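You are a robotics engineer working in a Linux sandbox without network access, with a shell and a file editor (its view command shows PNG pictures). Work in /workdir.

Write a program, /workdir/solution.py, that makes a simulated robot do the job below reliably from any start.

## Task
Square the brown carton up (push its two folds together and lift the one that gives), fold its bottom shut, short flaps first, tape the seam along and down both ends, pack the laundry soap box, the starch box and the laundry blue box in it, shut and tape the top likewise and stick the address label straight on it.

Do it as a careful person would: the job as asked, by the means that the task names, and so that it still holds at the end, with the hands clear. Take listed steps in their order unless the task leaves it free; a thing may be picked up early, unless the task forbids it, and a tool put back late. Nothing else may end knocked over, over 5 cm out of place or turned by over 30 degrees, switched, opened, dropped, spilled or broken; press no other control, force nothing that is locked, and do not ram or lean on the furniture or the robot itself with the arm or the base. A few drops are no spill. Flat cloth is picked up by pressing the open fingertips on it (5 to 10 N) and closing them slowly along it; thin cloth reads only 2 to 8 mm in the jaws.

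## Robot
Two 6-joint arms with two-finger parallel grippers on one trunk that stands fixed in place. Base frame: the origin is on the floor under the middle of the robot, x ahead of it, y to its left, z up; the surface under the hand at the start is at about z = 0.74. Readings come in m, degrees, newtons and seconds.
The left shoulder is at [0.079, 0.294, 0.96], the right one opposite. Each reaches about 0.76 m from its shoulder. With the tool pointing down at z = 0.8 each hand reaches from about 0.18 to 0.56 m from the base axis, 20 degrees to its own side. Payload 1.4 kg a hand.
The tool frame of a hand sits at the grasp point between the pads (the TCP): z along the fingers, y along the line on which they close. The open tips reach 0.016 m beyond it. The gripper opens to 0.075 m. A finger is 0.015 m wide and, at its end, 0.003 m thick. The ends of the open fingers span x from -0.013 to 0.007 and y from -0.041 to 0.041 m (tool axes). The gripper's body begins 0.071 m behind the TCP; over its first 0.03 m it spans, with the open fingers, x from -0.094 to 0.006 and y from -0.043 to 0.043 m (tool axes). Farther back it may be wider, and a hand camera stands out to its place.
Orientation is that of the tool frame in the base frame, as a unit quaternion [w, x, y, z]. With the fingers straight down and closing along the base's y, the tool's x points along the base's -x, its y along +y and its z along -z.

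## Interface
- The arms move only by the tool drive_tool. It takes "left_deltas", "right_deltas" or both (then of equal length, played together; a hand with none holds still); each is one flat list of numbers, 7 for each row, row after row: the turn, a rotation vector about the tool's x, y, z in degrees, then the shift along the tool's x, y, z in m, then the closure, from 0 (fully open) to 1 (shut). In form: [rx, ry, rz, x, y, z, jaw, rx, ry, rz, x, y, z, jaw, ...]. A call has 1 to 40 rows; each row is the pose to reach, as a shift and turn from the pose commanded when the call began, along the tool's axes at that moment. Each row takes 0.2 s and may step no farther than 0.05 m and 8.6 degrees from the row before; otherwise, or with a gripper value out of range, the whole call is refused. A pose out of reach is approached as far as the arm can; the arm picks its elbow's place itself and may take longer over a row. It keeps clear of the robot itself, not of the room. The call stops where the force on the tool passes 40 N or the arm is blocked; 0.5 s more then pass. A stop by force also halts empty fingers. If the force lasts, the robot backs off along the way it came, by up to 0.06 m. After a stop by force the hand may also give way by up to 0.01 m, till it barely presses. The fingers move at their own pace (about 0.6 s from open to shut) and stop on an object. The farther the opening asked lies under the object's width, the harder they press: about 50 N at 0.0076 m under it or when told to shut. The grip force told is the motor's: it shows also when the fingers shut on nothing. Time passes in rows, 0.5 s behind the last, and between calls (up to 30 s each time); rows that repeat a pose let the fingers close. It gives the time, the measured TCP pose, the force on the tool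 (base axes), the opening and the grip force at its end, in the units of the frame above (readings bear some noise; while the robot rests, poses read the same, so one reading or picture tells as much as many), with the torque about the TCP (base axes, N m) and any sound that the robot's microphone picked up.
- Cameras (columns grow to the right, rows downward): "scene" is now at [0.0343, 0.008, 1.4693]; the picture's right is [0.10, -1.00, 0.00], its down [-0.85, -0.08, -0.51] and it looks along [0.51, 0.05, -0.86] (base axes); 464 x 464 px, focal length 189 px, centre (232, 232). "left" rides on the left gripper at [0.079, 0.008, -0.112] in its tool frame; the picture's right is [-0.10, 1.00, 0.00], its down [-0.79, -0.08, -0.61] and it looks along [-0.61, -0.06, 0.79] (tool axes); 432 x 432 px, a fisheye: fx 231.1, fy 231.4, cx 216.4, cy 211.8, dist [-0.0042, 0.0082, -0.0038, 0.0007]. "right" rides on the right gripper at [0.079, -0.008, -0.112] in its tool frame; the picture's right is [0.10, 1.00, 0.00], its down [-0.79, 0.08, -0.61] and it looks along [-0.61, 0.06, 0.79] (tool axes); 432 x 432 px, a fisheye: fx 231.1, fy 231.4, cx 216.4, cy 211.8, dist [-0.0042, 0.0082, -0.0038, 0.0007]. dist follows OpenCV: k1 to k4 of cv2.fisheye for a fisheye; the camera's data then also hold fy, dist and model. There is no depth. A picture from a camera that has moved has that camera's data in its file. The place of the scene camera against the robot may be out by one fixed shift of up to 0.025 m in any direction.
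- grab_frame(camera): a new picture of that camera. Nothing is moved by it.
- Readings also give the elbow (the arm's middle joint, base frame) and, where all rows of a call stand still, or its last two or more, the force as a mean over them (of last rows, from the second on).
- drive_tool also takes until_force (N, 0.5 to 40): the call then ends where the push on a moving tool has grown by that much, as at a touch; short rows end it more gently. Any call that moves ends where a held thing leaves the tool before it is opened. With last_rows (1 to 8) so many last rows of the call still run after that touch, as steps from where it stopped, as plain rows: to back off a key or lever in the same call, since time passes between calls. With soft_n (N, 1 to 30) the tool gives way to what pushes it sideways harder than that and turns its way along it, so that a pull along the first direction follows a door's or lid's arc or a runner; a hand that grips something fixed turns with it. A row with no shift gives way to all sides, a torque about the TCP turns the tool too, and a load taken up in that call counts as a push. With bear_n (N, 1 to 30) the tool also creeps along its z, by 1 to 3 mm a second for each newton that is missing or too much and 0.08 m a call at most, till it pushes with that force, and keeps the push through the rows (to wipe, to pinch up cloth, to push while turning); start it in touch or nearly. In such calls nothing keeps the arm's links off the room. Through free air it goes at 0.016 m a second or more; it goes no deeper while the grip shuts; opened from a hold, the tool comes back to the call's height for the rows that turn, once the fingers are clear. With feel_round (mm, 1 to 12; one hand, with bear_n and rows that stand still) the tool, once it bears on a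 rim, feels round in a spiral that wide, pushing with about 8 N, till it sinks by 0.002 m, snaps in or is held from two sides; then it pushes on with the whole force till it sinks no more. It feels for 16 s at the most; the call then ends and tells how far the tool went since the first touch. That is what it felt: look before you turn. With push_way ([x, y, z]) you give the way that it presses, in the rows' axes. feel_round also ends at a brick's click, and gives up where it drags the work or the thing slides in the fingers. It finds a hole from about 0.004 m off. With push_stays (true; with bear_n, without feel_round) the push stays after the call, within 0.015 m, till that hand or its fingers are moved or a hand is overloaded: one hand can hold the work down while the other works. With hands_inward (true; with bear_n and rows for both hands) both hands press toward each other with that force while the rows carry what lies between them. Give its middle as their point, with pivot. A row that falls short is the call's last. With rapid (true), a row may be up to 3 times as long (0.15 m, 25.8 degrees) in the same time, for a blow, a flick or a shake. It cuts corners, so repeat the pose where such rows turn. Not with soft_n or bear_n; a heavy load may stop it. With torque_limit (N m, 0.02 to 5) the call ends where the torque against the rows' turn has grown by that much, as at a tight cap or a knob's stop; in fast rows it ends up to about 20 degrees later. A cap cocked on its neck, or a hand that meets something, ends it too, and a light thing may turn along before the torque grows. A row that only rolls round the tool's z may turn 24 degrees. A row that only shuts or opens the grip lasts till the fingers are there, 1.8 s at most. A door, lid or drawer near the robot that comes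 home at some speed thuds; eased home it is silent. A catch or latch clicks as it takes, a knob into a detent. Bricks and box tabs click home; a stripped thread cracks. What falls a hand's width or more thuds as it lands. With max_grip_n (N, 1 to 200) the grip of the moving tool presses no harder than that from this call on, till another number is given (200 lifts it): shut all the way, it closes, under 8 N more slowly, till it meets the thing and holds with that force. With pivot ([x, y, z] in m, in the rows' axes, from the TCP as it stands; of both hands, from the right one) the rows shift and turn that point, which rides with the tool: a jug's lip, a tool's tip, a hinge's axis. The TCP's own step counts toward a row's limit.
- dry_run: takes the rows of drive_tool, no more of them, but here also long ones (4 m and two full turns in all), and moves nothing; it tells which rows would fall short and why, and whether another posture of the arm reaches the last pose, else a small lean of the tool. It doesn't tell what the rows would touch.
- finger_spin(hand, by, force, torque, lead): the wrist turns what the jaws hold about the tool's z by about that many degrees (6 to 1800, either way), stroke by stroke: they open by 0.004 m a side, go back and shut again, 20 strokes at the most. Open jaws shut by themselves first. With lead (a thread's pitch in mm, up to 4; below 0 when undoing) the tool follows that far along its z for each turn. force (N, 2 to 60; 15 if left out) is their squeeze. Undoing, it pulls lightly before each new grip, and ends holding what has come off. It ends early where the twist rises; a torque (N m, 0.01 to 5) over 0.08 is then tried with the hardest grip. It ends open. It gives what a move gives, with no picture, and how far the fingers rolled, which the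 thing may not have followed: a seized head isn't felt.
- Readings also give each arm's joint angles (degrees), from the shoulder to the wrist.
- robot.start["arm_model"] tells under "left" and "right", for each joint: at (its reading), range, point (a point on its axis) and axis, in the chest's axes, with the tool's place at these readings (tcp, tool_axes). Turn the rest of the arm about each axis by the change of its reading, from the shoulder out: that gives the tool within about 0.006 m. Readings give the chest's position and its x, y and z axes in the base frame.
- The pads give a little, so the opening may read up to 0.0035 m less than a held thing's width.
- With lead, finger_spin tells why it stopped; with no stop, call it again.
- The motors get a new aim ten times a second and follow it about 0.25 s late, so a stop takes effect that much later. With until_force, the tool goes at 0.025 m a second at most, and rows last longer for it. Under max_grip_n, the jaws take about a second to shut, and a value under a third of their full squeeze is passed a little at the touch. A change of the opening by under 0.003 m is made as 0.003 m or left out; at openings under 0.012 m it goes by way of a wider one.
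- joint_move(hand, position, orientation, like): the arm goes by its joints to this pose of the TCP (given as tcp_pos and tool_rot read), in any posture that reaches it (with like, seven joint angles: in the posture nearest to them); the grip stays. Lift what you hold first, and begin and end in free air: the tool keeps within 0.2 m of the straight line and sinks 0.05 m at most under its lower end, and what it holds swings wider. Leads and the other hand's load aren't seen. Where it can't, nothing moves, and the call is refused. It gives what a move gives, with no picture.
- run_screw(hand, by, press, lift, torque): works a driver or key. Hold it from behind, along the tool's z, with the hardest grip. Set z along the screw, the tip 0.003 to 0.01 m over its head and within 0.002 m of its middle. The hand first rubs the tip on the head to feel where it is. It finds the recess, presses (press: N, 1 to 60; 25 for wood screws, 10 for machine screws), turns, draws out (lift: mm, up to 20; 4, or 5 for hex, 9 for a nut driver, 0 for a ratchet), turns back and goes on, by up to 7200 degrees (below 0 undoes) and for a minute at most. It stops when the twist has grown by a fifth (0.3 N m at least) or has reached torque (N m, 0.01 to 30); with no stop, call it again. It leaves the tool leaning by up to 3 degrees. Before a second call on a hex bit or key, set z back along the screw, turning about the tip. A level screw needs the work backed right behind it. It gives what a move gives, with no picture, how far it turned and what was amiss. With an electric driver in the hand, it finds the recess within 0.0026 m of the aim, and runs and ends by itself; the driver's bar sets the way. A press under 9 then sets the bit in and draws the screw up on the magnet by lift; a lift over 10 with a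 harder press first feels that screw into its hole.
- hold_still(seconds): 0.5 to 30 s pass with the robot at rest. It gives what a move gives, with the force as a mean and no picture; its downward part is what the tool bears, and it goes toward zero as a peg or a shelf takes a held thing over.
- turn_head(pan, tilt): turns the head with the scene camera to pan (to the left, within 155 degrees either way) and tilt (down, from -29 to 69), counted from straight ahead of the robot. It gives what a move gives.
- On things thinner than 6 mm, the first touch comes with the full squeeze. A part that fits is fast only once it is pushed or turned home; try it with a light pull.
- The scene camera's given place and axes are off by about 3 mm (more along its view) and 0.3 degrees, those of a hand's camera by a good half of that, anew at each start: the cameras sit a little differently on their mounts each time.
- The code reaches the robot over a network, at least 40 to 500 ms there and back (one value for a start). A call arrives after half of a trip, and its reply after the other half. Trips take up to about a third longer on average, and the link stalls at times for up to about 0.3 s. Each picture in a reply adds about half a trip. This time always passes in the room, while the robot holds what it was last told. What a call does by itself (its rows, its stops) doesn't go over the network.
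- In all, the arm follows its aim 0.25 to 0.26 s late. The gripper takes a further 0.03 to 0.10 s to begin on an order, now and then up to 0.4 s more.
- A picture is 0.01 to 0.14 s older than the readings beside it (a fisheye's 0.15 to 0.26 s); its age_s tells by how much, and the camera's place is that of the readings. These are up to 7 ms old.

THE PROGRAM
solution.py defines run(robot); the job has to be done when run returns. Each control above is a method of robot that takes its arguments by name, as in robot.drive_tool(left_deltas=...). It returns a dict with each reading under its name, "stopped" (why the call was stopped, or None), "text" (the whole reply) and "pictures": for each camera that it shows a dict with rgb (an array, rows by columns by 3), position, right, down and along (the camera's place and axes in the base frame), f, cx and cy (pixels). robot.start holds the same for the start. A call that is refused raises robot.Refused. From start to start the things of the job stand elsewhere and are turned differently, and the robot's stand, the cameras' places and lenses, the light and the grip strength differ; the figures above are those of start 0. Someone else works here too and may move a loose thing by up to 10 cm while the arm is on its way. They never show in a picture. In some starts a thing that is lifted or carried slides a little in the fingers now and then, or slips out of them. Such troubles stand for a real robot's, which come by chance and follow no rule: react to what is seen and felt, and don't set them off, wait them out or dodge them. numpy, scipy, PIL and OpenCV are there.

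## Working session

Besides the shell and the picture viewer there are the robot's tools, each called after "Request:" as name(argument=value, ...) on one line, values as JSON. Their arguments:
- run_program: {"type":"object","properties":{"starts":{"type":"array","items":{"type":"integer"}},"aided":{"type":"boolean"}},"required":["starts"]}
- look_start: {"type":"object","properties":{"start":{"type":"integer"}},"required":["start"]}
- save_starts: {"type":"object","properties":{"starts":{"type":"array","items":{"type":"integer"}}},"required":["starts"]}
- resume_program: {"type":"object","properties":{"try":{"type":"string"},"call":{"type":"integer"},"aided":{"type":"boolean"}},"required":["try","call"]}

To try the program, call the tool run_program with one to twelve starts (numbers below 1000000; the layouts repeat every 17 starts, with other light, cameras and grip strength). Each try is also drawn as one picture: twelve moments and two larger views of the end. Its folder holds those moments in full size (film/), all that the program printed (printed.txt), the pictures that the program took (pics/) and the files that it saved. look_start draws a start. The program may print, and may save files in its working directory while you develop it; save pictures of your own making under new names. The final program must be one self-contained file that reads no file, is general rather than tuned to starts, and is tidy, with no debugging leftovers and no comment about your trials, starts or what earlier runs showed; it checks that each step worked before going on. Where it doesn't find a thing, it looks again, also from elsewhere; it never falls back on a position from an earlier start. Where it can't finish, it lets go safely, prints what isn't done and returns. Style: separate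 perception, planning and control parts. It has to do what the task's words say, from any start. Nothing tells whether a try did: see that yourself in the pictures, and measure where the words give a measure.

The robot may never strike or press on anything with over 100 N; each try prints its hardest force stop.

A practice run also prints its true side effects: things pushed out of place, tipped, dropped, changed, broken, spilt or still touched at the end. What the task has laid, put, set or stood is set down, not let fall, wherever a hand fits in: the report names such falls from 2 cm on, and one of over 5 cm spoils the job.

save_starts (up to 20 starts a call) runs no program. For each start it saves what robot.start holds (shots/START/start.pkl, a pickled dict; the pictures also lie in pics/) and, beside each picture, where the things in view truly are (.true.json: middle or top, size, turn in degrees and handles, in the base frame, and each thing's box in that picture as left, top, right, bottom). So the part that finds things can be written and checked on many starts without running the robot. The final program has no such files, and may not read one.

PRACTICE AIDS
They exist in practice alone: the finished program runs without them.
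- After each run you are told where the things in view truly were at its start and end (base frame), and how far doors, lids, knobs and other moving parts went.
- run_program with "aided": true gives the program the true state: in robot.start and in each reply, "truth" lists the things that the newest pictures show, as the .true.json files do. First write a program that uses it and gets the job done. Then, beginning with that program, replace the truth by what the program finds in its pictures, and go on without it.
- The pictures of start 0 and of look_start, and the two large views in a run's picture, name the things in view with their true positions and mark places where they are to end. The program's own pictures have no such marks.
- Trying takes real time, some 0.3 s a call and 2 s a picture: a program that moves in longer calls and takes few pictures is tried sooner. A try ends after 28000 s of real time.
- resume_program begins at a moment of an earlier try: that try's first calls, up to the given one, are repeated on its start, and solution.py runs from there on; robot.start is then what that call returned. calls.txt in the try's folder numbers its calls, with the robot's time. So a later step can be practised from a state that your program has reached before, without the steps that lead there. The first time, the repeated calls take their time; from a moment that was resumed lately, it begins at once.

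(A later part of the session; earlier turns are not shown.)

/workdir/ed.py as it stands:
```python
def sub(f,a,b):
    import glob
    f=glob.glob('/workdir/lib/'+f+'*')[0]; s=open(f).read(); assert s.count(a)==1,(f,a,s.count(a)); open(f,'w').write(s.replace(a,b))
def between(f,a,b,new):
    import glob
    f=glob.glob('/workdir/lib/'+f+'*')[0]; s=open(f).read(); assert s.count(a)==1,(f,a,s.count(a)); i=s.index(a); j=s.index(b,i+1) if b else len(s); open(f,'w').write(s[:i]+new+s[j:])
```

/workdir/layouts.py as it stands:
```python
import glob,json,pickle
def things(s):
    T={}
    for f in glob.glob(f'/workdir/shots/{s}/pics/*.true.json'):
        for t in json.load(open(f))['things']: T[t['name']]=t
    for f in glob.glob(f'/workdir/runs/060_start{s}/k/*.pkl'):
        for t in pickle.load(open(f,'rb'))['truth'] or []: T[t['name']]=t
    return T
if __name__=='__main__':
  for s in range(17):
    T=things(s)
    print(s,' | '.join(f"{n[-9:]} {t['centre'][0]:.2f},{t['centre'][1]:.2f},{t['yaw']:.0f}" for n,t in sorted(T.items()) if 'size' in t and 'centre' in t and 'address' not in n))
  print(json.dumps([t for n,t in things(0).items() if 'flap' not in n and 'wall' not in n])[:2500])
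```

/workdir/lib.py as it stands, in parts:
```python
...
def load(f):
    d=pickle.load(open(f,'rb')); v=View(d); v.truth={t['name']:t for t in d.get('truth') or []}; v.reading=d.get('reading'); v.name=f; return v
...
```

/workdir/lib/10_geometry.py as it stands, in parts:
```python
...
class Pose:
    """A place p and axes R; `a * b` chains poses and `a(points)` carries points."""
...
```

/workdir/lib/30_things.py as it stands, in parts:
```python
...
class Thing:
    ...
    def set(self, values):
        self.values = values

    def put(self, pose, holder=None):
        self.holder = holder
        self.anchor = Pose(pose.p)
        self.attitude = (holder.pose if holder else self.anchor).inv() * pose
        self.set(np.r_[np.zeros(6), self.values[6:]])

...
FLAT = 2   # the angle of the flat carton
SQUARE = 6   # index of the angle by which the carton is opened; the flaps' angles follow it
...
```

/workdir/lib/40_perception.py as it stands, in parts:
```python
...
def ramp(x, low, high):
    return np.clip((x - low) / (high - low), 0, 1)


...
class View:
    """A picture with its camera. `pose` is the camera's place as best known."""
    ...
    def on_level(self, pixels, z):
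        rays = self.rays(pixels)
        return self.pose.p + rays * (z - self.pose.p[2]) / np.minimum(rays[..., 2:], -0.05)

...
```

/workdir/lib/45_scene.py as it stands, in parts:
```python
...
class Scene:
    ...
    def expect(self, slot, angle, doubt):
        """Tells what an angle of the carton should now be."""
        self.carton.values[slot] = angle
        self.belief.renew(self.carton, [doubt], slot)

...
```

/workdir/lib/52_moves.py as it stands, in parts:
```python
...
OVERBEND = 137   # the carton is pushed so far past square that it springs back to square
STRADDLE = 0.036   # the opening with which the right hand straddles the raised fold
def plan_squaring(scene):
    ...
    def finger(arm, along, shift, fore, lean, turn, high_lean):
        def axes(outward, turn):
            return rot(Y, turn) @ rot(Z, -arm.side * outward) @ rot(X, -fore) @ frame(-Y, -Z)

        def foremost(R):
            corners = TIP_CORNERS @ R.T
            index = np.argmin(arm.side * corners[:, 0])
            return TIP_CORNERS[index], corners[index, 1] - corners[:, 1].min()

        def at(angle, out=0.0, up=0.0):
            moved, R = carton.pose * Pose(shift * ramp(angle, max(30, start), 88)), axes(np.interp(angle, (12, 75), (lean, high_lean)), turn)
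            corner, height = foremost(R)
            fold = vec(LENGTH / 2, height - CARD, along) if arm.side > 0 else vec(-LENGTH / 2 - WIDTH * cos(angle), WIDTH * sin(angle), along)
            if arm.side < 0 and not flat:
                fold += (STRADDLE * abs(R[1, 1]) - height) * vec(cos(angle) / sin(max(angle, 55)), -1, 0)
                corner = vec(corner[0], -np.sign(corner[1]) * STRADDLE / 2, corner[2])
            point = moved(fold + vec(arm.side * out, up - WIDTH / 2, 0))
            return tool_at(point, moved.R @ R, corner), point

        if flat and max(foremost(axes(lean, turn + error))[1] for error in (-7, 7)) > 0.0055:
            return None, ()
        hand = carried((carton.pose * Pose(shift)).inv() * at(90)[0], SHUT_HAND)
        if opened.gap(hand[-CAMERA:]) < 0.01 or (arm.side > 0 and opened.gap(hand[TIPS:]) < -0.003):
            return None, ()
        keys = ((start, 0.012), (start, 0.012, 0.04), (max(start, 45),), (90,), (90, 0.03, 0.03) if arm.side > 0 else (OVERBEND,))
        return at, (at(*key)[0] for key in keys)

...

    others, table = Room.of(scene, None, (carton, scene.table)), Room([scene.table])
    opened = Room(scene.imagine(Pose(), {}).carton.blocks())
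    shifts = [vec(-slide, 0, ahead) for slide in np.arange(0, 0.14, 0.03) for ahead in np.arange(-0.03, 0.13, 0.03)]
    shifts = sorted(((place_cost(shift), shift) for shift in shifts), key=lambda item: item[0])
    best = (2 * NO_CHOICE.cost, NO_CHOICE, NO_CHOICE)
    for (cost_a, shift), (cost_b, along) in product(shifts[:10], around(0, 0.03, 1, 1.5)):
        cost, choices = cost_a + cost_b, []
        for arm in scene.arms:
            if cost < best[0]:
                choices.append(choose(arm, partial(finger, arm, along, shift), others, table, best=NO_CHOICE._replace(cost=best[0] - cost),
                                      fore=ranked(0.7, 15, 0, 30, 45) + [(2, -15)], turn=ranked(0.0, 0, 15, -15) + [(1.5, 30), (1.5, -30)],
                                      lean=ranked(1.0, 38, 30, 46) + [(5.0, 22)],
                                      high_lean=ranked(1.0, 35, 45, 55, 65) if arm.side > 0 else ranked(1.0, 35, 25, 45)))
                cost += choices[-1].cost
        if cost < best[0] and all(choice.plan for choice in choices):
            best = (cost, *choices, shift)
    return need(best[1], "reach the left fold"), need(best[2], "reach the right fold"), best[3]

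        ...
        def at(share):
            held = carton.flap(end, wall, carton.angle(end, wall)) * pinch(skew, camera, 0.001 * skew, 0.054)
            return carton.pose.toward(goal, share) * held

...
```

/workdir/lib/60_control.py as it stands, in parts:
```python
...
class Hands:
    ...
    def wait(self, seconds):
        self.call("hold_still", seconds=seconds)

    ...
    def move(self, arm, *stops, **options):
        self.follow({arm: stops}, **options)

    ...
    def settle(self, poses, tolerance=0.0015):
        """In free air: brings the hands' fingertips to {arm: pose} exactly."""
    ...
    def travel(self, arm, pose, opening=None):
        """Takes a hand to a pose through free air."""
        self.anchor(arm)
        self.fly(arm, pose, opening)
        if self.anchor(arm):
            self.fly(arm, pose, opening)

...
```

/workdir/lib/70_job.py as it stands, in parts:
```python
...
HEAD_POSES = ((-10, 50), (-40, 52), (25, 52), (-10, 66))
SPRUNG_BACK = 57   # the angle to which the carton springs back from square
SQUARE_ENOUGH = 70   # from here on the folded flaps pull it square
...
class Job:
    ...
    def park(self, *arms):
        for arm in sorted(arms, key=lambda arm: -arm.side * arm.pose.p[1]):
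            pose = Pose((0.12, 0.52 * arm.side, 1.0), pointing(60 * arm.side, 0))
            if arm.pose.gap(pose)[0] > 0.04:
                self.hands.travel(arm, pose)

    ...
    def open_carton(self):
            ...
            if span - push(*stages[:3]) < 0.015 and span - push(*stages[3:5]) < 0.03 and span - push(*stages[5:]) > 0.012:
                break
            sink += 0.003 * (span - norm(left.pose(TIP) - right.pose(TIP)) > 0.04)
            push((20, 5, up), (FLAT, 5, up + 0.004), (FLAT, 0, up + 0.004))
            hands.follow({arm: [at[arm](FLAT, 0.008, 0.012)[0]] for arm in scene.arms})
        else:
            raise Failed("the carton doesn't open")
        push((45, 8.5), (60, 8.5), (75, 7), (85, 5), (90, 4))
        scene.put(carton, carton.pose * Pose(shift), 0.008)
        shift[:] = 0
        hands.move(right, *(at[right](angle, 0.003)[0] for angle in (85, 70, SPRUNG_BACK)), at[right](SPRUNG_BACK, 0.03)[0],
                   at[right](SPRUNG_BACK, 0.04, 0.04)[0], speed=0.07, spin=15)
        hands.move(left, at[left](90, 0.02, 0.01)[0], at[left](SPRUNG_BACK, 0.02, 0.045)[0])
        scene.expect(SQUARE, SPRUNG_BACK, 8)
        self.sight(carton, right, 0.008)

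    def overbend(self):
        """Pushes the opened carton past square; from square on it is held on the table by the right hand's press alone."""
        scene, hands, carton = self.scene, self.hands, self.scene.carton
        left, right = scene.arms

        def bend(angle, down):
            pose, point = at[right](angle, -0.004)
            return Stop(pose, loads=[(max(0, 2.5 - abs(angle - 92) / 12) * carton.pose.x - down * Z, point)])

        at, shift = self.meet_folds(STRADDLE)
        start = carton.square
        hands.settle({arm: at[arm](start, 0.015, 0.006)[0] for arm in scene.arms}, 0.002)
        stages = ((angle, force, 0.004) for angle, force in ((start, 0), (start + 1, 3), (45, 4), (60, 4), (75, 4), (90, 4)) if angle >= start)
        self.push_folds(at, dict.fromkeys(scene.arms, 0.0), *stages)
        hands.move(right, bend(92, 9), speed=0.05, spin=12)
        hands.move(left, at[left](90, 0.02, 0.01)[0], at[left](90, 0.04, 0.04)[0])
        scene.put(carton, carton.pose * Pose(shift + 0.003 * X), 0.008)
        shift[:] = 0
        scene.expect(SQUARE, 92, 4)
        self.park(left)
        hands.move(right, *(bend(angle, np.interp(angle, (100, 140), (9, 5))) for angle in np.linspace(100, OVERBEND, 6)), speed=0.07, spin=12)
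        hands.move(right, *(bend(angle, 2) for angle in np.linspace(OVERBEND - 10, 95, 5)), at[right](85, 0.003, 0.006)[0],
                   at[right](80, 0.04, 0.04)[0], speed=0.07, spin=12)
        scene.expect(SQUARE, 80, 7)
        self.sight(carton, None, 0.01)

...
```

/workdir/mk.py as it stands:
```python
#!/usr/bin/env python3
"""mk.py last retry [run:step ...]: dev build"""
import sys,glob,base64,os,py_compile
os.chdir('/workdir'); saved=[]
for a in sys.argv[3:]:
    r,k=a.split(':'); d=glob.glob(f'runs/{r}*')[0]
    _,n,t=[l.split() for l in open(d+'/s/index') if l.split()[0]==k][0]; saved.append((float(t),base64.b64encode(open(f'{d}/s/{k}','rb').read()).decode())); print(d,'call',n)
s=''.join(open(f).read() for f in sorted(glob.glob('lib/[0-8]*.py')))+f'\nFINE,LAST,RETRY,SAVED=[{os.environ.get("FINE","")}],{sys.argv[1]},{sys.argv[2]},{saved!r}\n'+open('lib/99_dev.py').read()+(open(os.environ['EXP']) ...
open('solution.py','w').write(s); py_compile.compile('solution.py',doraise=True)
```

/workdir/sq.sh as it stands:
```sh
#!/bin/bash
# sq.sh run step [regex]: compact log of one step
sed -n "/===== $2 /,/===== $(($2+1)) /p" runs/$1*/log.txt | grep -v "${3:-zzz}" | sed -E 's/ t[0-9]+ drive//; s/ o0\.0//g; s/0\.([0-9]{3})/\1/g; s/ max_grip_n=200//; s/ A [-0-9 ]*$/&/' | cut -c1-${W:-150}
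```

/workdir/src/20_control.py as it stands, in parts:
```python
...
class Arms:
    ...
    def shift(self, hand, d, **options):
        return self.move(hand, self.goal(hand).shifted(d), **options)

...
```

Request:
run_program(starts=[57,56,67,61], aided=true)

```text
start 57: the program ran to its end; ended at 17 s after 13 calls; force stops 0; side effects: none; picture: runs/106_start57/film.png
truly, at the start (base frame, m): laundry soap box middle [0.31, -0.007, 0.755], turned -36.0 degrees; brown carton inside top [0.486, -0.144, 0.813], turned -125.0 degrees; starch box middle [0.46, 0.056, 0.758], turned -74.0 degrees; laundry blue box middle [0.33, 0.202, 0.757], turned 34.0 degrees; address label middle [0.566, 0.073, 0.815], turned -90.0 degrees; brown carton back bottom flap middle [0.372, -0.235, 0.751], turned to 0.0 degrees (shut 90.0, open 0.0); brown carton right bottom flap middle [0.358, -0.262, 0.744], turned to -0.0 degrees (shut 90.0, open 0.0); brown carton back wall middle [0.441, -0.283, 0.751], turned to 178.0 degrees (shut 90.0, open 0.0); brown carton front bottom flap middle [0.452, -0.12, 0.742], turned to 0.0 degrees (shut 90.0, open 0.0); brown carton left bottom flap middle [0.472, -0.098, 0.748], turned to 0.0 degrees (shut 90.0, open 0.0); brown carton left wall middle [0.538, -0.143, 0.748], turned to 2.0 degrees (shut 90.0, open 0.0); brown carton back top flap middle [0.51, -0.331, 0.751], turned to 0.0 degrees (shut 90.0, open 0.0); brown carton left top flap middle [0.603, -0.189, 0.748], turned to 0.0 degrees (shut 90.0, open 0.0)
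truly, at the end (base frame, m): laundry soap box middle [0.284, -0.087, 0.755], turned -38.0 degrees; brown carton inside top [0.486, -0.144, 0.813], turned -125.0 degrees; starch box middle [0.46, 0.056, 0.758], turned -74.0 degrees; laundry blue box middle [0.33, 0.202, 0.757], turned 34.0 degrees; address label middle [0.566, 0.073, 0.815], turned -90.0 degrees; brown carton front bottom flap middle [0.452, -0.12, 0.742], turned to 0.0 degrees (shut 90.0, open 0.0); brown carton left bottom flap middle [0.472, -0.098, 0.748], turned to 0.0 degrees (shut 90.0, open 0.0); brown carton back bottom flap middle [0.372, -0.235, 0.751], turned to 0.0 degrees (shut 90.0, open 0.0); brown carton right bottom flap middle [0.358, -0.262, 0.744], turned to -0.0 degrees (shut 90.0, open 0.0); brown carton left wall middle [0.538, -0.143, 0.748], turned to 2.0 degrees (shut 90.0, open 0.0); label feeder middle [0.592, 0.073, 0.777], turned -90.0 degrees; brown carton back wall middle [0.441, -0.283, 0.751], turned to 178.0 degrees (shut 90.0, open 0.0); brown carton right wall middle [0.423, -0.308, 0.744], turned to 2.0 degrees (shut 90.0, open 0.0); brown carton left top flap middle [0.603, -0.189, 0.748], turned to 0.0 degrees (shut 90.0, open 0.0); brown carton front top flap middle [0.589, -0.216, 0.742], turned to 0.0 degrees (shut 90.0, open 0.0); brown carton back top flap middle [0.51, -0.331, 0.751], turned to 0.0 degrees (shut 90.0, open 0.0)
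truly, parts that move: brown carton back bottom flap turns from 90 (shut) to 0 (open) degrees: 0 at the start, 0 to 0 on the way, 0 at the end; brown carton right bottom flap turns from 90 (shut) to 0 (open) degrees: -0 at the start, -0 to -0 on the way, -0 at the end; brown carton back wall turns from 90 (shut) to 0 (open) degrees: 178 at the start, 178 to 178 on the way, 178 at the end; brown carton front bottom flap turns from 90 (shut) to 0 (open) degrees: 0 at the start, 0 to 0 on the way, 0 at the end; brown carton left bottom flap turns from 90 (shut) to 0 (open) degrees: 0 at the start, 0 to 0 on the way, 0 at the end; brown carton left wall turns from 90 (shut) to 0 (open) degrees: 2 at the start, 2 to 2 on the way, 2 at the end; brown carton back top flap turns from 90 (shut) to 0 (open) degrees: 0 at the start, 0 to 0 on the way, 0 at the end; brown carton left top flap turns from 90 (shut) to 0 (open) degrees: 0 at the start, 0 to 0 on the way, 0 at the end
FAILED 1 make room for the work the laundry soap box is not where it should be

start 56: the program ran to its end; ended at 96 s after 58 calls; force stops 0; side effects: none; picture: runs/106_start56/film.png
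truly, at the start (base frame, m): brown carton middle [0.431, -0.103, 0.742], turned -56.0 degrees; laundry soap box middle [0.341, 0.11, 0.755], turned -89.0 degrees; brown carton inside top [0.396, -0.127, 0.813], turned -56.0 degrees; starch box middle [0.489, 0.152, 0.758], turned 89.0 degrees; laundry blue box middle [0.408, 0.132, 0.757], turned -81.0 degrees; address label middle [0.597, 0.08, 0.815], turned -90.0 degrees; brown carton left bottom flap middle [0.347, -0.123, 0.748], turned to 0.0 degrees (shut 90.0, open 0.0); brown carton front bottom flap middle [0.361, -0.15, 0.742], turned to 0.0 degrees (shut 90.0, open 0.0); brown carton left wall middle [0.414, -0.078, 0.748], turned to 2.0 degrees (shut 90.0, open 0.0); brown carton left top flap middle [0.481, -0.034, 0.748], turned to 0.0 degrees (shut 90.0, open 0.0); brown carton back bottom flap middle [0.438, -0.266, 0.751], turned to 0.0 degrees (shut 90.0, open 0.0); brown carton front top flap middle [0.5, -0.057, 0.742], turned to 0.0 degrees (shut 90.0, open 0.0); brown carton back wall middle [0.508, -0.22, 0.751], turned to 178.0 degrees (shut 90.0, open 0.0); brown carton back top flap middle [0.578, -0.173, 0.751], turned to 0.0 degrees (shut 90.0, open 0.0); label feeder middle [0.623, 0.08, 0.777], turned -90.0 degrees
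truly, at the end (base frame, m): brown carton middle [0.46, -0.115, 0.742], turned -57.0 degrees; laundry soap box middle [0.341, 0.11, 0.755], turned -89.0 degrees; brown carton inside top [0.424, -0.138, 0.813], turned -57.0 degrees; starch box middle [0.489, 0.152, 0.758], turned 89.0 degrees; laundry blue box middle [0.408, 0.132, 0.757], turned -81.0 degrees; address label middle [0.597, 0.08, 0.815], turned -90.0 degrees; brown carton right wall middle [0.52, -0.207, 0.813], turned to 82.7 degrees (shut 90.0, open 0.0); brown carton back wall middle [0.469, -0.129, 0.884], turned to 97.3 degrees (shut 90.0, open 0.0); brown carton right bottom flap middle [0.454, -0.251, 0.813], turned to -0.0 degrees (shut 90.0, open 0.0); brown carton back bottom flap middle [0.399, -0.175, 0.884], turned to 0.0 degrees (shut 90.0, open 0.0); brown carton right top flap middle [0.587, -0.163, 0.813], turned to -0.0 degrees (shut 90.0, open 0.0); brown carton back top flap middle [0.539, -0.083, 0.884], turned to 0.0 degrees (shut 90.0, open 0.0); brown carton front bottom flap middle [0.39, -0.161, 0.742], turned to 0.1 degrees (shut 90.0, open 0.0); brown carton front top flap middle [0.53, -0.069, 0.742], turned to 0.2 degrees (shut 90.0, open 0.0); brown carton left wall middle [0.408, -0.037, 0.813], turned to 82.7 degrees (shut 90.0, open 0.0); brown carton left bottom flap middle [0.342, -0.081, 0.813], turned to 0.0 degrees (shut 90.0, open 0.0)
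truly, parts that move: brown carton left bottom flap turns from 90 (shut) to 0 (open) degrees: 0 at the start, 0 to 0 on the way, 0 at the end; brown carton front bottom flap turns from 90 (shut) to 0 (open) degrees: 0 at the start, 0 to 0.1 on the way, 0.1 at the end; brown carton left wall turns from 90 (shut) to 0 (open) degrees: 2 at the start, 2 to 135.1 on the way, 82.7 at the end; brown carton left top flap turns from 90 (shut) to 0 (open) degrees: 0 at the start, 0 to 0 on the way, 0 at the end; brown carton back bottom flap turns from 90 (shut) to 0 (open) degrees: 0 at the start, 0 to 0 on the way, 0 at the end; brown carton front top flap turns from 90 (shut) to 0 (open) degrees: 0 at the start, 0 to 0.2 on the way, 0.2 at the end; brown carton back wall turns from 90 (shut) to 0 (open) degrees: 178 at the start, 45 to 178 on the way, 97.3 at the end; brown carton back top flap turns from 90 (shut) to 0 (open) degrees: 0 at the start, 0 to 0 on the way, 0 at the end
done 2

start 67: the program ran to its end; ended at 111 s after 61 calls; force stops 0; side effects: none; picture: runs/106_start67/film.png
truly, at the start (base frame, m): brown carton middle [0.504, -0.197, 0.742], turned -83.0 degrees; laundry soap box middle [0.443, 0.046, 0.755], turned 3.0 degrees; brown carton inside top [0.462, -0.202, 0.813], turned -83.0 degrees; starch box middle [0.579, -0.018, 0.758], turned 142.0 degrees; laundry blue box middle [0.678, 0.075, 0.757], turned 169.0 degrees; address label middle [0.7, -0.056, 0.815], turned -102.0 degrees; brown carton back bottom flap middle [0.438, -0.346, 0.751], turned to 0.0 degrees (shut 90.0, open 0.0); brown carton front bottom flap middle [0.421, -0.208, 0.742], turned to 0.0 degrees (shut 90.0, open 0.0); brown carton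 left bottom flap middle [0.421, -0.177, 0.748], turned to 0.0 degrees (shut 90.0, open 0.0); brown carton back wall middle [0.522, -0.336, 0.751], turned to 178.0 degrees (shut 90.0, open 0.0); brown carton left wall middle [0.5, -0.167, 0.748], turned to 2.0 degrees (shut 90.0, open 0.0); brown carton back top flap middle [0.605, -0.325, 0.751], turned to 0.0 degrees (shut 90.0, open 0.0); brown carton left top flap middle [0.58, -0.157, 0.748], turned to 0.0 degrees (shut 90.0, open 0.0); brown carton front top flap middle [0.587, -0.187, 0.742], turned to 0.0 degrees (shut 90.0, open 0.0)
truly, at the end (base frame, m): brown carton middle [0.492, -0.246, 0.742], turned -80.0 degrees; laundry soap box middle [0.443, 0.046, 0.755], turned 3.0 degrees; brown carton inside top [0.45, -0.253, 0.813], turned -80.0 degrees; starch box middle [0.579, -0.018, 0.758], turned 142.0 degrees; laundry blue box middle [0.678, 0.075, 0.757], turned 169.0 degrees; address label middle [0.7, -0.056, 0.815], turned -102.0 degrees; brown carton right wall middle [0.51, -0.352, 0.813], turned to 85.2 degrees (shut 90.0, open 0.0); brown carton back wall middle [0.493, -0.257, 0.885], turned to 94.8 degrees (shut 90.0, open 0.0); brown carton right bottom flap middle [0.431, -0.365, 0.813], turned to -0.0 degrees (shut 90.0, open 0.0); brown carton right top flap middle [0.589, -0.338, 0.813], turned to -0.0 degrees (shut 90.0, open 0.0); brown carton back bottom flap middle [0.411, -0.271, 0.885], turned to 0.0 degrees (shut 90.0, open 0.0); brown carton back top flap middle [0.576, -0.243, 0.885], turned to 0.0 degrees (shut 90.0, open 0.0); brown carton front bottom flap middle [0.409, -0.26, 0.742], turned to 0.1 degrees (shut 90.0, open 0.0); brown carton front top flap middle [0.574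, -0.231, 0.742], turned to 0.2 degrees (shut 90.0, open 0.0); brown carton left wall middle [0.475, -0.151, 0.814], turned to 85.2 degrees (shut 90.0, open 0.0); brown carton left bottom flap middle [0.396, -0.165, 0.814], turned to 0.0 degrees (shut 90.0, open 0.0)
truly, parts that move: brown carton back bottom flap turns from 90 (shut) to 0 (open) degrees: 0 at the start, 0 to 0 on the way, 0 at the end; brown carton front bottom flap turns from 90 (shut) to 0 (open) degrees: 0 at the start, 0 to 0.1 on the way, 0.1 at the end; brown carton left bottom flap turns from 90 (shut) to 0 (open) degrees: 0 at the start, 0 to 0 on the way, 0 at the end; brown carton back wall turns from 90 (shut) to 0 (open) degrees: 178 at the start, 45 to 178 on the way, 94.8 at the end; brown carton left wall turns from 90 (shut) to 0 (open) degrees: 2 at the start, 2 to 135.1 on the way, 85.2 at the end; brown carton back top flap turns from 90 (shut) to 0 (open) degrees: 0 at the start, 0 to 0 on the way, 0 at the end; brown carton left top flap turns from 90 (shut) to 0 (open) degrees: 0 at the start, 0 to 1.8 on the way, 1.4 at the end; brown carton front top flap turns from 90 (shut) to 0 (open) degrees: 0 at the start, 0 to 0.2 on the way, 0.2 at the end
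done 2

start 61: the program ran to its end; ended at 149 s after 62 calls; force stops 0; side effects: none; picture: runs/106_start61/film.png
truly, at the start (base frame, m): brown carton middle [0.333, 0.02, 0.742], turned -66.0 degrees; laundry soap box middle [0.253, 0.214, 0.755], turned -147.0 degrees; brown carton inside top [0.294, 0.003, 0.813], turned -66.0 degrees; starch box middle [0.361, 0.224, 0.758], turned -14.0 degrees; laundry blue box middle [0.283, 0.36, 0.757], turned -176.0 degrees; address label middle [0.483, 0.223, 0.815], turned -53.0 degrees; brown carton left bottom flap middle [0.247, 0.015, 0.748], turned to 0.0 degrees (shut 90.0, open 0.0); brown carton left wall middle [0.32, 0.047, 0.748], turned to 2.0 degrees (shut 90.0, open 0.0); brown carton front bottom flap middle [0.256, -0.015, 0.742], turned to 0.0 degrees (shut 90.0, open 0.0); brown carton left top flap middle [0.393, 0.08, 0.748], turned to 0.0 degrees (shut 90.0, open 0.0); brown carton front top flap middle [0.409, 0.055, 0.742], turned to 0.0 degrees (shut 90.0, open 0.0); brown carton back bottom flap middle [0.314, -0.142, 0.751], turned to 0.0 degrees (shut 90.0, open 0.0); brown carton back wall middle [0.39, -0.107, 0.751], turned to 178.0 degrees (shut 90.0, open 0.0); brown carton back top flap middle [0.467, -0.073, 0.751], turned to 0.0 degrees (shut 90.0, open 0.0); label feeder middle [0.504, 0.239, 0.777], turned -53.0 degrees
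truly, at the end (base frame, m): brown carton middle [0.408, -0.073, 0.742], turned -68.0 degrees; laundry soap box middle [0.253, 0.214, 0.755], turned -147.0 degrees; brown carton inside top [0.369, -0.089, 0.813], turned -68.0 degrees; starch box middle [0.361, 0.224, 0.758], turned -14.0 degrees; laundry blue box middle [0.283, 0.36, 0.757], turned -176.0 degrees; address label middle [0.483, 0.223, 0.815], turned -53.0 degrees; brown carton right wall middle [0.451, -0.177, 0.813], turned to 80.9 degrees (shut 90.0, open 0.0); brown carton right top flap middle [0.525, -0.147, 0.812], turned to -0.0 degrees (shut 90.0, open 0.0); brown carton back wall middle [0.416, -0.093, 0.884], turned to 99.1 degrees (shut 90.0, open 0.0); brown carton right bottom flap middle [0.377, -0.208, 0.812], turned to -0.0 degrees (shut 90.0, open 0.0); brown carton back top flap middle [0.494, -0.061, 0.884], turned to 0.0 degrees (shut 90.0, open 0.0); brown carton back bottom flap middle [0.339, -0.125, 0.884], turned to 0.0 degrees (shut 90.0, open 0.0); brown carton front top flap middle [0.486, -0.041, 0.742], turned to 0.1 degrees (shut 90.0, open 0.0); brown carton front bottom flap middle [0.331, -0.105, 0.742], turned to 0.1 degrees (shut 90.0, open 0.0); brown carton left wall middle [0.373, 0.011, 0.813], turned to 80.9 degrees (shut 90.0, open 0.0); leaflet middle [0.717, -0.092, 0.873], turned -89.0 degrees
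truly, parts that move: brown carton left bottom flap turns from 90 (shut) to 0 (open) degrees: 0 at the start, 0 to 0 on the way, 0 at the end; brown carton left wall turns from 90 (shut) to 0 (open) degrees: 2 at the start, 2 to 135 on the way, 80.9 at the end; brown carton front bottom flap turns from 90 (shut) to 0 (open) degrees: 0 at the start, 0 to 0.1 on the way, 0.1 at the end; brown carton left top flap turns from 90 (shut) to 0 (open) degrees: 0 at the start, 0 to 0 on the way, 0 at the end; brown carton front top flap turns from 90 (shut) to 0 (open) degrees: 0 at the start, 0 to 0.1 on the way, 0.1 at the end; brown carton back bottom flap turns from 90 (shut) to 0 (open) degrees: 0 at the start, 0 to 0 on the way, 0 at the end; brown carton back wall turns from 90 (shut) to 0 (open) degrees: 178 at the start, 45 to 178 on the way, 99.1 at the end; brown carton back top flap turns from 90 (shut) to 0 (open) degrees: 0 at the start, 0 to 0 on the way, 0 at the end
done 2
```

```bash
cd /workdir; for n in 56 67 61; do W=170 ./sq.sh 106_start$n 2 | sed -n '/push (45, 8.5, 0015/,$p' | grep -v "^[0-9]* [LR][0-9] [LR]\[.*\] $" | sed 's/ soap.* A / A /; s/ 0 0 0 0 0 0 0 0$//'; echo; done
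```

```text
39 # push (45, 8.5, 0015, 0) [3. 7. 2.] [11.  1.  1.]
40 L11 R11 L[370 -015 768 F -2 2 -0] R[481 -182 903 F 1 -1 2] sq96 @437 -096 745 y-59 t2
40 # push (90, 4) [3. 4. 3.] [15.  2.  1.]
41 R15 R[552 -293 918 F -0 0 -0] sq39 @444 -102 746 y-59 t3
42 L6 L[360 -001 808 F 0 -0 -2] sq38 @444 -102 742 y-59 t0
43 look right carton 96/0.91 [7 4 -0] A 38
43 # plan_squaring left c0.9 fore=30 turn=0 lean=38 high_lean=35 right c0.7 fore=30 turn=0 lean=38 high_lean=35 (0s)
44 L3 L[370 001 811 F -0 0 2] T0,0,0,0
45 look left carton 71/0.88 [6 4 -0] A 38
46 # resync right [-0.2  1.2 -1.9  1.7 -0.7 -0.6]
47 t72 joint hand=right position=[547, -2833, 886] like=[-1301210589365553, 57.46172837861856, 0.0, 48.01655775639739, 68.49848886067603, 45.73213813496249, -23.496813344
49 look right carton 92/0.88 [7 6 -0] A 38
50 L4 R4 L[373 -002 770 F -1 1 2] R[542 -281 842 F 2 -2 1 o36.4] sq31 @439 -093 742 y-59 t0
51 R2 R[543 -277 844 F -5 0 -0 o36.4] @438 -092 742 y-59 t0
52 L16 R16 L[377 -006 767 F -11 11 13] R[482 -163 912 F 3 -0 8 o36.0] sq94 @441 -089 742 y-57 t0
52 # push (90, 4, 004) [11.  1.  1.] [21. 18.  4.]
53 R3 R[479 -160 908 F 1 -0 17 o35.4] sq96
54 L6 L[362 018 806 F 1 -2 -2] sq97
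55 L20 L[106 527 997 F 1 1 -2] 
56 R13 R[454 -096 871 F -1 -8 24 o35.5] sq135 @456 -109 742 y-57 t0
57 R19 R[519 -232 934 F -4 1 -1 o36.4] sq83 @460 -115 742 y-57 t0
58 look scene carton 69/0.84 [7 7 -0] A 83
58 # ===== end real 136

44 # push (45, 8.5, 0015, 0) [-0.  4. -5.] [11.  1.  1.]
45 L10 R10 L[460 -115 754 F -2 6 3] R[493 -325 893 F 3 -3 3] sq92 @481 -222 743 y-83 t1
45 # push (90, 4) [ 4. -2. -4.] [14.  4.  2.]
46 R15 R[508 -451 910 F -3 2 -0] sq36 @483 -230 744 y-83 t1
47 L6 L[461 -098 797 F 1 -1 -1] @482 -231 742 y-83 t0
48 look right carton 72/0.92 [-13 1 -0] A 36
48 # plan_squaring left c0.0 fore=15 turn=0 lean=38 high_lean=35 right c0.0 fore=15 turn=-15 lean=38 high_lean=35 (0s)
50 look left carton 113/0.83 [-14 2 -0] A 36
50 # resync right [-0.4  1.2 -1.9  1.7 -1.2 -0.8]
51 t86 joint hand=right position=[5086, -4508, 0.91] like=[-29.679076405021377, 45.74210222337937, 0.0, 61.801386395035514, 59.85756482843862, 57.421480181544474, 2.40907
53 look right gun 69/0.45 carton 94/0.91 [-13 1 -0] A 36
54 L4 R4 L[471 -104 763 F -2 0 1] R[517 -430 834 F 1 -0 2 o36.0] sq29 @479 -219 742 y-83 t0
55 L15 R15 L[469 -115 758 F -0 4 0] R[507 -297 902 F 1 0 10 o35.3] sq98 @484 -225 742 y-79 t0
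55 # push (90, 4, 004) [ 5.  1. -4.] [22. 18.  6.]
56 R3 R[505 -293 899 F 1 -1 22 o34.7] sq101 T2,0,0,0
57 L6 L[467 -080 794 F 3 -2 -1] sq103
58 L21 L[140 515 1.002 F 1 2 0] sq104 @484 -225 742 y-80 t0
59 R13 R[519 -231 857 F 1 -8 24 o35.3] sq135 T1,0,0,0 @492 -246 742 y-80 t0
60 R19 R[510 -376 922 F -4 2 -1 o36.0] sq85
61 look scene carton 82/0.79 [-13 3 -0] A 86
61 # ===== end real 149

45 # push (45, 8.5, 0015, 0) [6. 6. 2.] [12. -1. -1.]
46 L11 R11 L[389 027 774 F -2 2 0] R[466 -159 899 F 2 -2 2] sq98 @403 -080 745 y-68 t2
46 # push (90, 4) [1. 4. 1.] [14. -2. -4.]
47 R15 R[525 -276 920 F -7 2 -0] sq41 @410 -083 745 y-66 t2
48 L6 L[380 046 813 F 0 -0 -2] @410 -084 742 y-66 t0
49 look right carton 89/0.87 [10 7 -0] A 40
49 # plan_squaring left c0.0 fore=15 turn=0 lean=38 high_lean=35 right c0.0 fore=15 turn=-15 lean=38 high_lean=35 (0s)
51 look left carton 120/0.79 [9 7 -0] starch 39/0.77 [10 9 0] A 41
53 look right carton 95/0.77 [9 6 -0] A 41
54 L4 R4 L[360 021 776 F -1 2 1] R[497 -268 855 F 1 -1 2 o36.1] sq38 @409 -080 742 y-66 t0
55 R2 R[496 -268 852 F -1 0 2 o36.1] sq36 @407 -076 742 y-66 t0
56 L15 R15 L[366 008 775 F -1 3 0] R[445 -160 900 F 2 -2 2 o36.1] sq100 @412 -087 743 y-67 t1
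56 # push (90, 4, 004) [1. 4. 2.] [14.  5. -1.]
57 R3 R[443 -163 890 F 1 -0 6 o36.5] @411 -088 743 y-68 t1
58 L6 L[350 043 808 F 1 -2 -2] sq98 @411 -088 742 y-68 t0
59 L20 L[112 525 994 F 1 1 0] sq99
60 R13 R[413 -091 850 F 2 -5 13 o35.7] sq135 @409 -074 742 y-68 t0
61 R19 R[476 -224 932 F -4 1 -0 o36.1] sq81 @408 -073 742 y-68 t0
62 look scene carton 77/0.81 [11 7 -0] A 82
62 # ===== end real 204
```

```bash
cd /workdir; cat > e_.py <<'E'
from ed import *
sub('52','''        def at(angle, out=0.0, up=0.0):
            moved, R = carton.pose * Pose(shift * ramp(angle, max(30, start), 88)), axes(np.interp(angle, (12, 75), (lean, high_lean)), turn)
''','''        def at(angle, out=0.0, up=0.0, returning=False):
            moved = carton.pose * Pose(shift * max(returning, ramp(angle, max(30, start), 88)))
            R = axes(np.interp(angle, (12, 75), (lean, high_lean)), turn)
''')
sub('52','''        keys = ((start, 0.012), (start, 0.012, 0.04), (max(start, 45),), (90,),''','''        out = 0.012 if flat or arm.side > 0 else STRADDLE
        keys = ((start, out), (start, out, 0.04), (max(start, 45),), (90,),''')
sub('70','''        for arm in scene.arms:
            self.hands.travel(arm, at[arm](max(carton.square, FLAT), 0.02, 0.045)[0], opening * (arm is scene.right))
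''','''        for arm, width in zip(scene.arms, (0, opening)):
            self.hands.travel(arm, at[arm](max(carton.square, FLAT), max(width, 0.015), 0.045)[0], width)
''')
between('70','''        scene.put(carton, carton.pose * Pose(shift), 0.008)
        shift[:] = 0
        hands.move(right, *(at[right](angle, 0.003)''','''        scene.expect(SQUARE, SPRUNG_BACK, 8)''','''        hands.wait(3)
        easing = [(angle, 0.003, 0) for angle in (85, 70, 55, SPRUNG_BACK - 5)] + [(SPRUNG_BACK - 5, 0.025, 0), (SPRUNG_BACK, 0.035, 0.035)]
        hands.move(right, *(at[right](*place, returning=True)[0] for place in easing), speed=0.07, spin=15)
        hands.move(left, at[left](90, 0.02, 0.01)[0], at[left](90, 0.02, 0.045)[0])
        scene.put(carton, carton.pose * Pose(shift - 0.005 * X), 0.008)
''')
sub('70','scene.expect(SQUARE, SPRUNG_BACK, 8)','scene.expect(SQUARE, SPRUNG_BACK, 9)')
sub('70','SPRUNG_BACK = 57 ','SPRUNG_BACK = 47 ')
sub('70','''        hands.settle({arm: at[arm](start, 0.015, 0.006)[0] for arm in scene.arms}, 0.002)
''','''        hands.settle({left: at[left](start, 0.015, 0.006)[0], right: at[right](start, STRADDLE, 0.007)[0]}, 0.002)
''')
between('70','''        scene.put(carton, carton.pose * Pose(shift + 0.003 * X), 0.008)''','''        scene.expect(SQUARE, 80, 7)''','''        bends = [bend(angle, np.interp(angle, (100, 140), (9, 5))) for angle in np.linspace(100, OVERBEND, 6)]
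        returns = [bend(angle, 2) for angle in np.linspace(OVERBEND - 10, 95, 5)]
        returns += [at[right](*place, returning=True)[0] for place in ((85, 0.003, 0.006), (80, 0.04, 0.04))]
        scene.put(carton, carton.pose * Pose(shift + 0.003 * X), 0.008)
        scene.expect(SQUARE, 92, 4)
        self.park(left)
        hands.move(right, *bends, speed=0.07, spin=12)
        hands.move(right, *returns, speed=0.07, spin=12)
''')
sub('70','''        scene.expect(SQUARE, 80, 7)''','''        scene.expect(SQUARE, 82, 7)''')
E
python3 e_.py; cat off1.py | head -40; cat runs/104_start63/pics/233_scene.json | tr -d ' \n' | cut -c1-500; echo; sed -n '/^def choose/,/^def need/p' lib/50_planning.py; sed -n '/^class TapeGun/,/^def label_feeder/p;/^def leaflet/,/^LENGTH/p' lib/30_things.py; grep -n "^ROLL\b\|^HANDLE\|ROLL =\|ROLL,\|NO_CHOICE =\|POOR_CHOICE =" lib/*.py | cut -c1-220
```

```text
from dev import *
import layouts
def scene_of(s):
    fs=sorted(glob.glob(f'/workdir/runs/060_start{s}/k/*.pkl')); P=[pickle.load(open(f,'rb')) for f in fs]
    S=Scene(dict(P[1]['reading'],pictures={'left':P[1],'right':P[2]})); S.read(P[0]['reading'])
    S.discover(View(P[0]),None,list(S.marks),False); T=layouts.things(s)
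    if not S.gun.found: t=T['blue tape gun']; S.put(S.gun,Pose(t['centre'],rot(Z,t['yaw'])),0.002)
    for a in S.arms: a.reading=Pose((0.12,0.52*a.side,1.0),pointing(60*a.side,0))
    return S
if __name__=='__main__':
  for s in range(12):
    S=scene_of(s); t=time.time(); tb=S.table; near=tb.corners()[:,0].min()
    try:
        l,r,slide=plan_squaring(S,148); slide=slide.round(2); print(s,f'edge {near:.2f} c',S.carton.pose.p[:2].round(2),round(yaw_of(S.carton.pose.z)),slide,'L',round(l.cost,1),list(l.values.values()),'R',round(r.cost,1),list(r.values.values()),round(time.time()-t,1))
    except Failed as e: print(s,e)
{"position":[0.0457,-0.0163,1.4831],"right":[-0.1746,-0.9846,0.0],"down":[-0.7536,0.1336,-0.6436],"along":[0.6338,-0.1124,-0.7653],"f":200.3,"cx":232.0,"cy":232.0,"age_s":0.11}

def choose(arm, build, room, near=None, hand=SHUT_HAND, best=NO_CHOICE, **ranges):
    """The best plan that `build` makes from the ranked values, judged by the reach and the clearance of its key poses.

    `build` returns a plan and its key poses. `near` is what the fingertips may touch and the rest of the hand may come close to.
    """
    options = [(sum(cost for cost, _ in option), [value for _, value in option]) for option in product(*ranges.values())]
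    for cost, values in sorted(options, key=lambda option: option[0]):
        if cost >= best.cost:
            break
        values = dict(zip(ranges, values))
        plan, poses = build(**values)
        if plan is None:
            continue
        postures, margin = [], 99.0
        for pose in poses:
            joints, own_margin = arm.solve(pose)
            postures.append(joints)
            margin = min(margin, own_margin)
            if margin < 0:
                break
        cost += 14 * lack(margin, 15) + sum(25 * lack(np.abs(postures - barred).max(axis=1).min(), 20) for barred in arm.barred)
        if margin < 0 or cost >= best.cost:
            continue
        bodies = [arm.balls(joints, hand) for joints in postures]
        cost += 25 * lack(room.gap(np.vstack(bodies)), 0.025)
        if near and cost < best.cost:
            cost += 15 * lack(near.gap(np.vstack([body[TIPS:] for body in bodies])), 0.012)
        if cost < best.cost:
            best = Choice(cost, arm, plan, values)
    return best


def need(choice, what):
class TapeGun(Thing):
    """Its x goes from the handle to the roller, and its z from the side plate, on which it should lie, along the roll's axis."""

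    WAYS = 4
    UPRIGHT, OVERTURNED = 0, 1   # in the other ways it stands on an edge
    STANDS = ((0.029, 0, 0), (0.027, 4, 180), (0.048, 21, -90), (0.045, 6.6, 90))   # for each way its height, pitch and roll
    PLATE = [Block(Pose((0.015, -0.008, -0.0275)), (0.11, 0.06, 0.003), STEEL),
             Block(Pose((0.087, -0.026, -0.0275), rot(Z, -32)), (0.085, 0.034, 0.003), STEEL)]

    def __init__(self):
        parts = [HANDLE, Block(Pose(ROLLER), (0.02, 0.02, 0.052)), *disc(ROLL, 0.0532, 0.05, ORANGE, 8), *disc(ROLL, 0.0364, 0.051, BLUE, 6)]
        hull = [HANDLE, Block(Pose((0.07, -0.035, 0)), (0.166, 0.054, 0.058)), *disc(ROLL, 0.054, 0.058, ORANGE, 4)]
        super().__init__("tape gun", parts, 0.029, 360, hull, 5.3)
        self.way = self.UPRIGHT

    def parts(self):
        return self.own_parts + self.PLATE * (self.way != self.UPRIGHT)

    def lying(self, way):
        self.way, (height, pitch, roll) = way, self.STANDS[way]
        return Pose((*self.rest.p[:2], TABLE_Z + height), rot(Y, -pitch) @ rot(X, roll))


def label_feeder():
def leaflet():
    return Thing("leaflet", [Block(Pose(R=rot(X, -30)), (0.422, 0.001, 0.302), WHITE)], 0.135, 360)


LENGTH, WIDTH, HEIGHT = 0.200, 0.140, 0.096   # between the creases
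lib/30_things.py:139:HANDLE = Block(Pose((-0.0865, -0.018, 0)), (0.131, 0.02, 0.03), BLUE)
lib/30_things.py:140:ROLL = vec(0.0385, 0.009, 0.0)
lib/30_things.py:156:        parts = [HANDLE, Block(Pose(ROLLER), (0.02, 0.02, 0.052)), *disc(ROLL, 0.0532, 0.05, ORANGE, 8), *disc(ROLL, 0.0364, 0.051, BLUE, 6)]
lib/30_things.py:157:        hull = [HANDLE, Block(Pose((0.07, -0.035, 0)), (0.166, 0.054, 0.058)), *disc(ROLL, 0.054, 0.058, ORANGE, 4)]
lib/50_planning.py:99:NO_CHOICE, POOR_CHOICE = Choice(45.0, None, None, None), Choice(90.0, None, None, None)
```

```bash
cd /workdir; ./mk.py 2 0; cat > g1.py <<'E'
from off1 import *
def gun_scene(s=12,place=(0.421,-0.131),yaw=-56):
    fs=sorted(glob.glob(f'/workdir/runs/*_start{s}/k/*.pkl'))
    return fs
if __name__=='__main__':
    j=json.load(open('runs/104_start63/pics/233_scene.json')); j['rgb']=cv2.imread('runs/104_start63/pics/233_scene.png')[...,::-1]
    v=View(j)
    im=cv2.imread('runs/104_start63/pics/233_scene.png')[130:310,170:350]; im=cv2.resize(im,None,fx=4,fy=4,interpolation=cv2.INTER_CUBIC)
    r=cv2.resize(cv2.imread('runs/104_start63/pics/235_right.png'),(720,720)); cv2.imwrite('v/m.png',np.hstack([im,r])[::1])
    print(v.on_level(np.array([[290.,222.],[305,203],[212,215],[300,208]]),0.79))
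    print(sorted(set(f.split('/')[-3] for f in glob.glob('/workdir/runs/060_start*/k/*.pkl'))))
E
python3 g1.py; python3 - <<'E'
import cv2
im=cv2.imread('/workdir/v/m.png'); cv2.imwrite('/workdir/v/m.png',cv2.resize(im,None,fx=0.7,fy=0.7,interpolation=cv2.INTER_AREA))
E
```

```text
[[ 0.629 -0.4    0.79 ]
 [ 0.742 -0.523  0.79 ]
 [ 0.739 -0.043  0.79 ]
 [ 0.711 -0.483  0.79 ]]
['060_start0', '060_start1', '060_start10', '060_start11', '060_start2', '060_start3', '060_start4', '060_start5', '060_start6', '060_start7', '060_start8', '060_start9']
```

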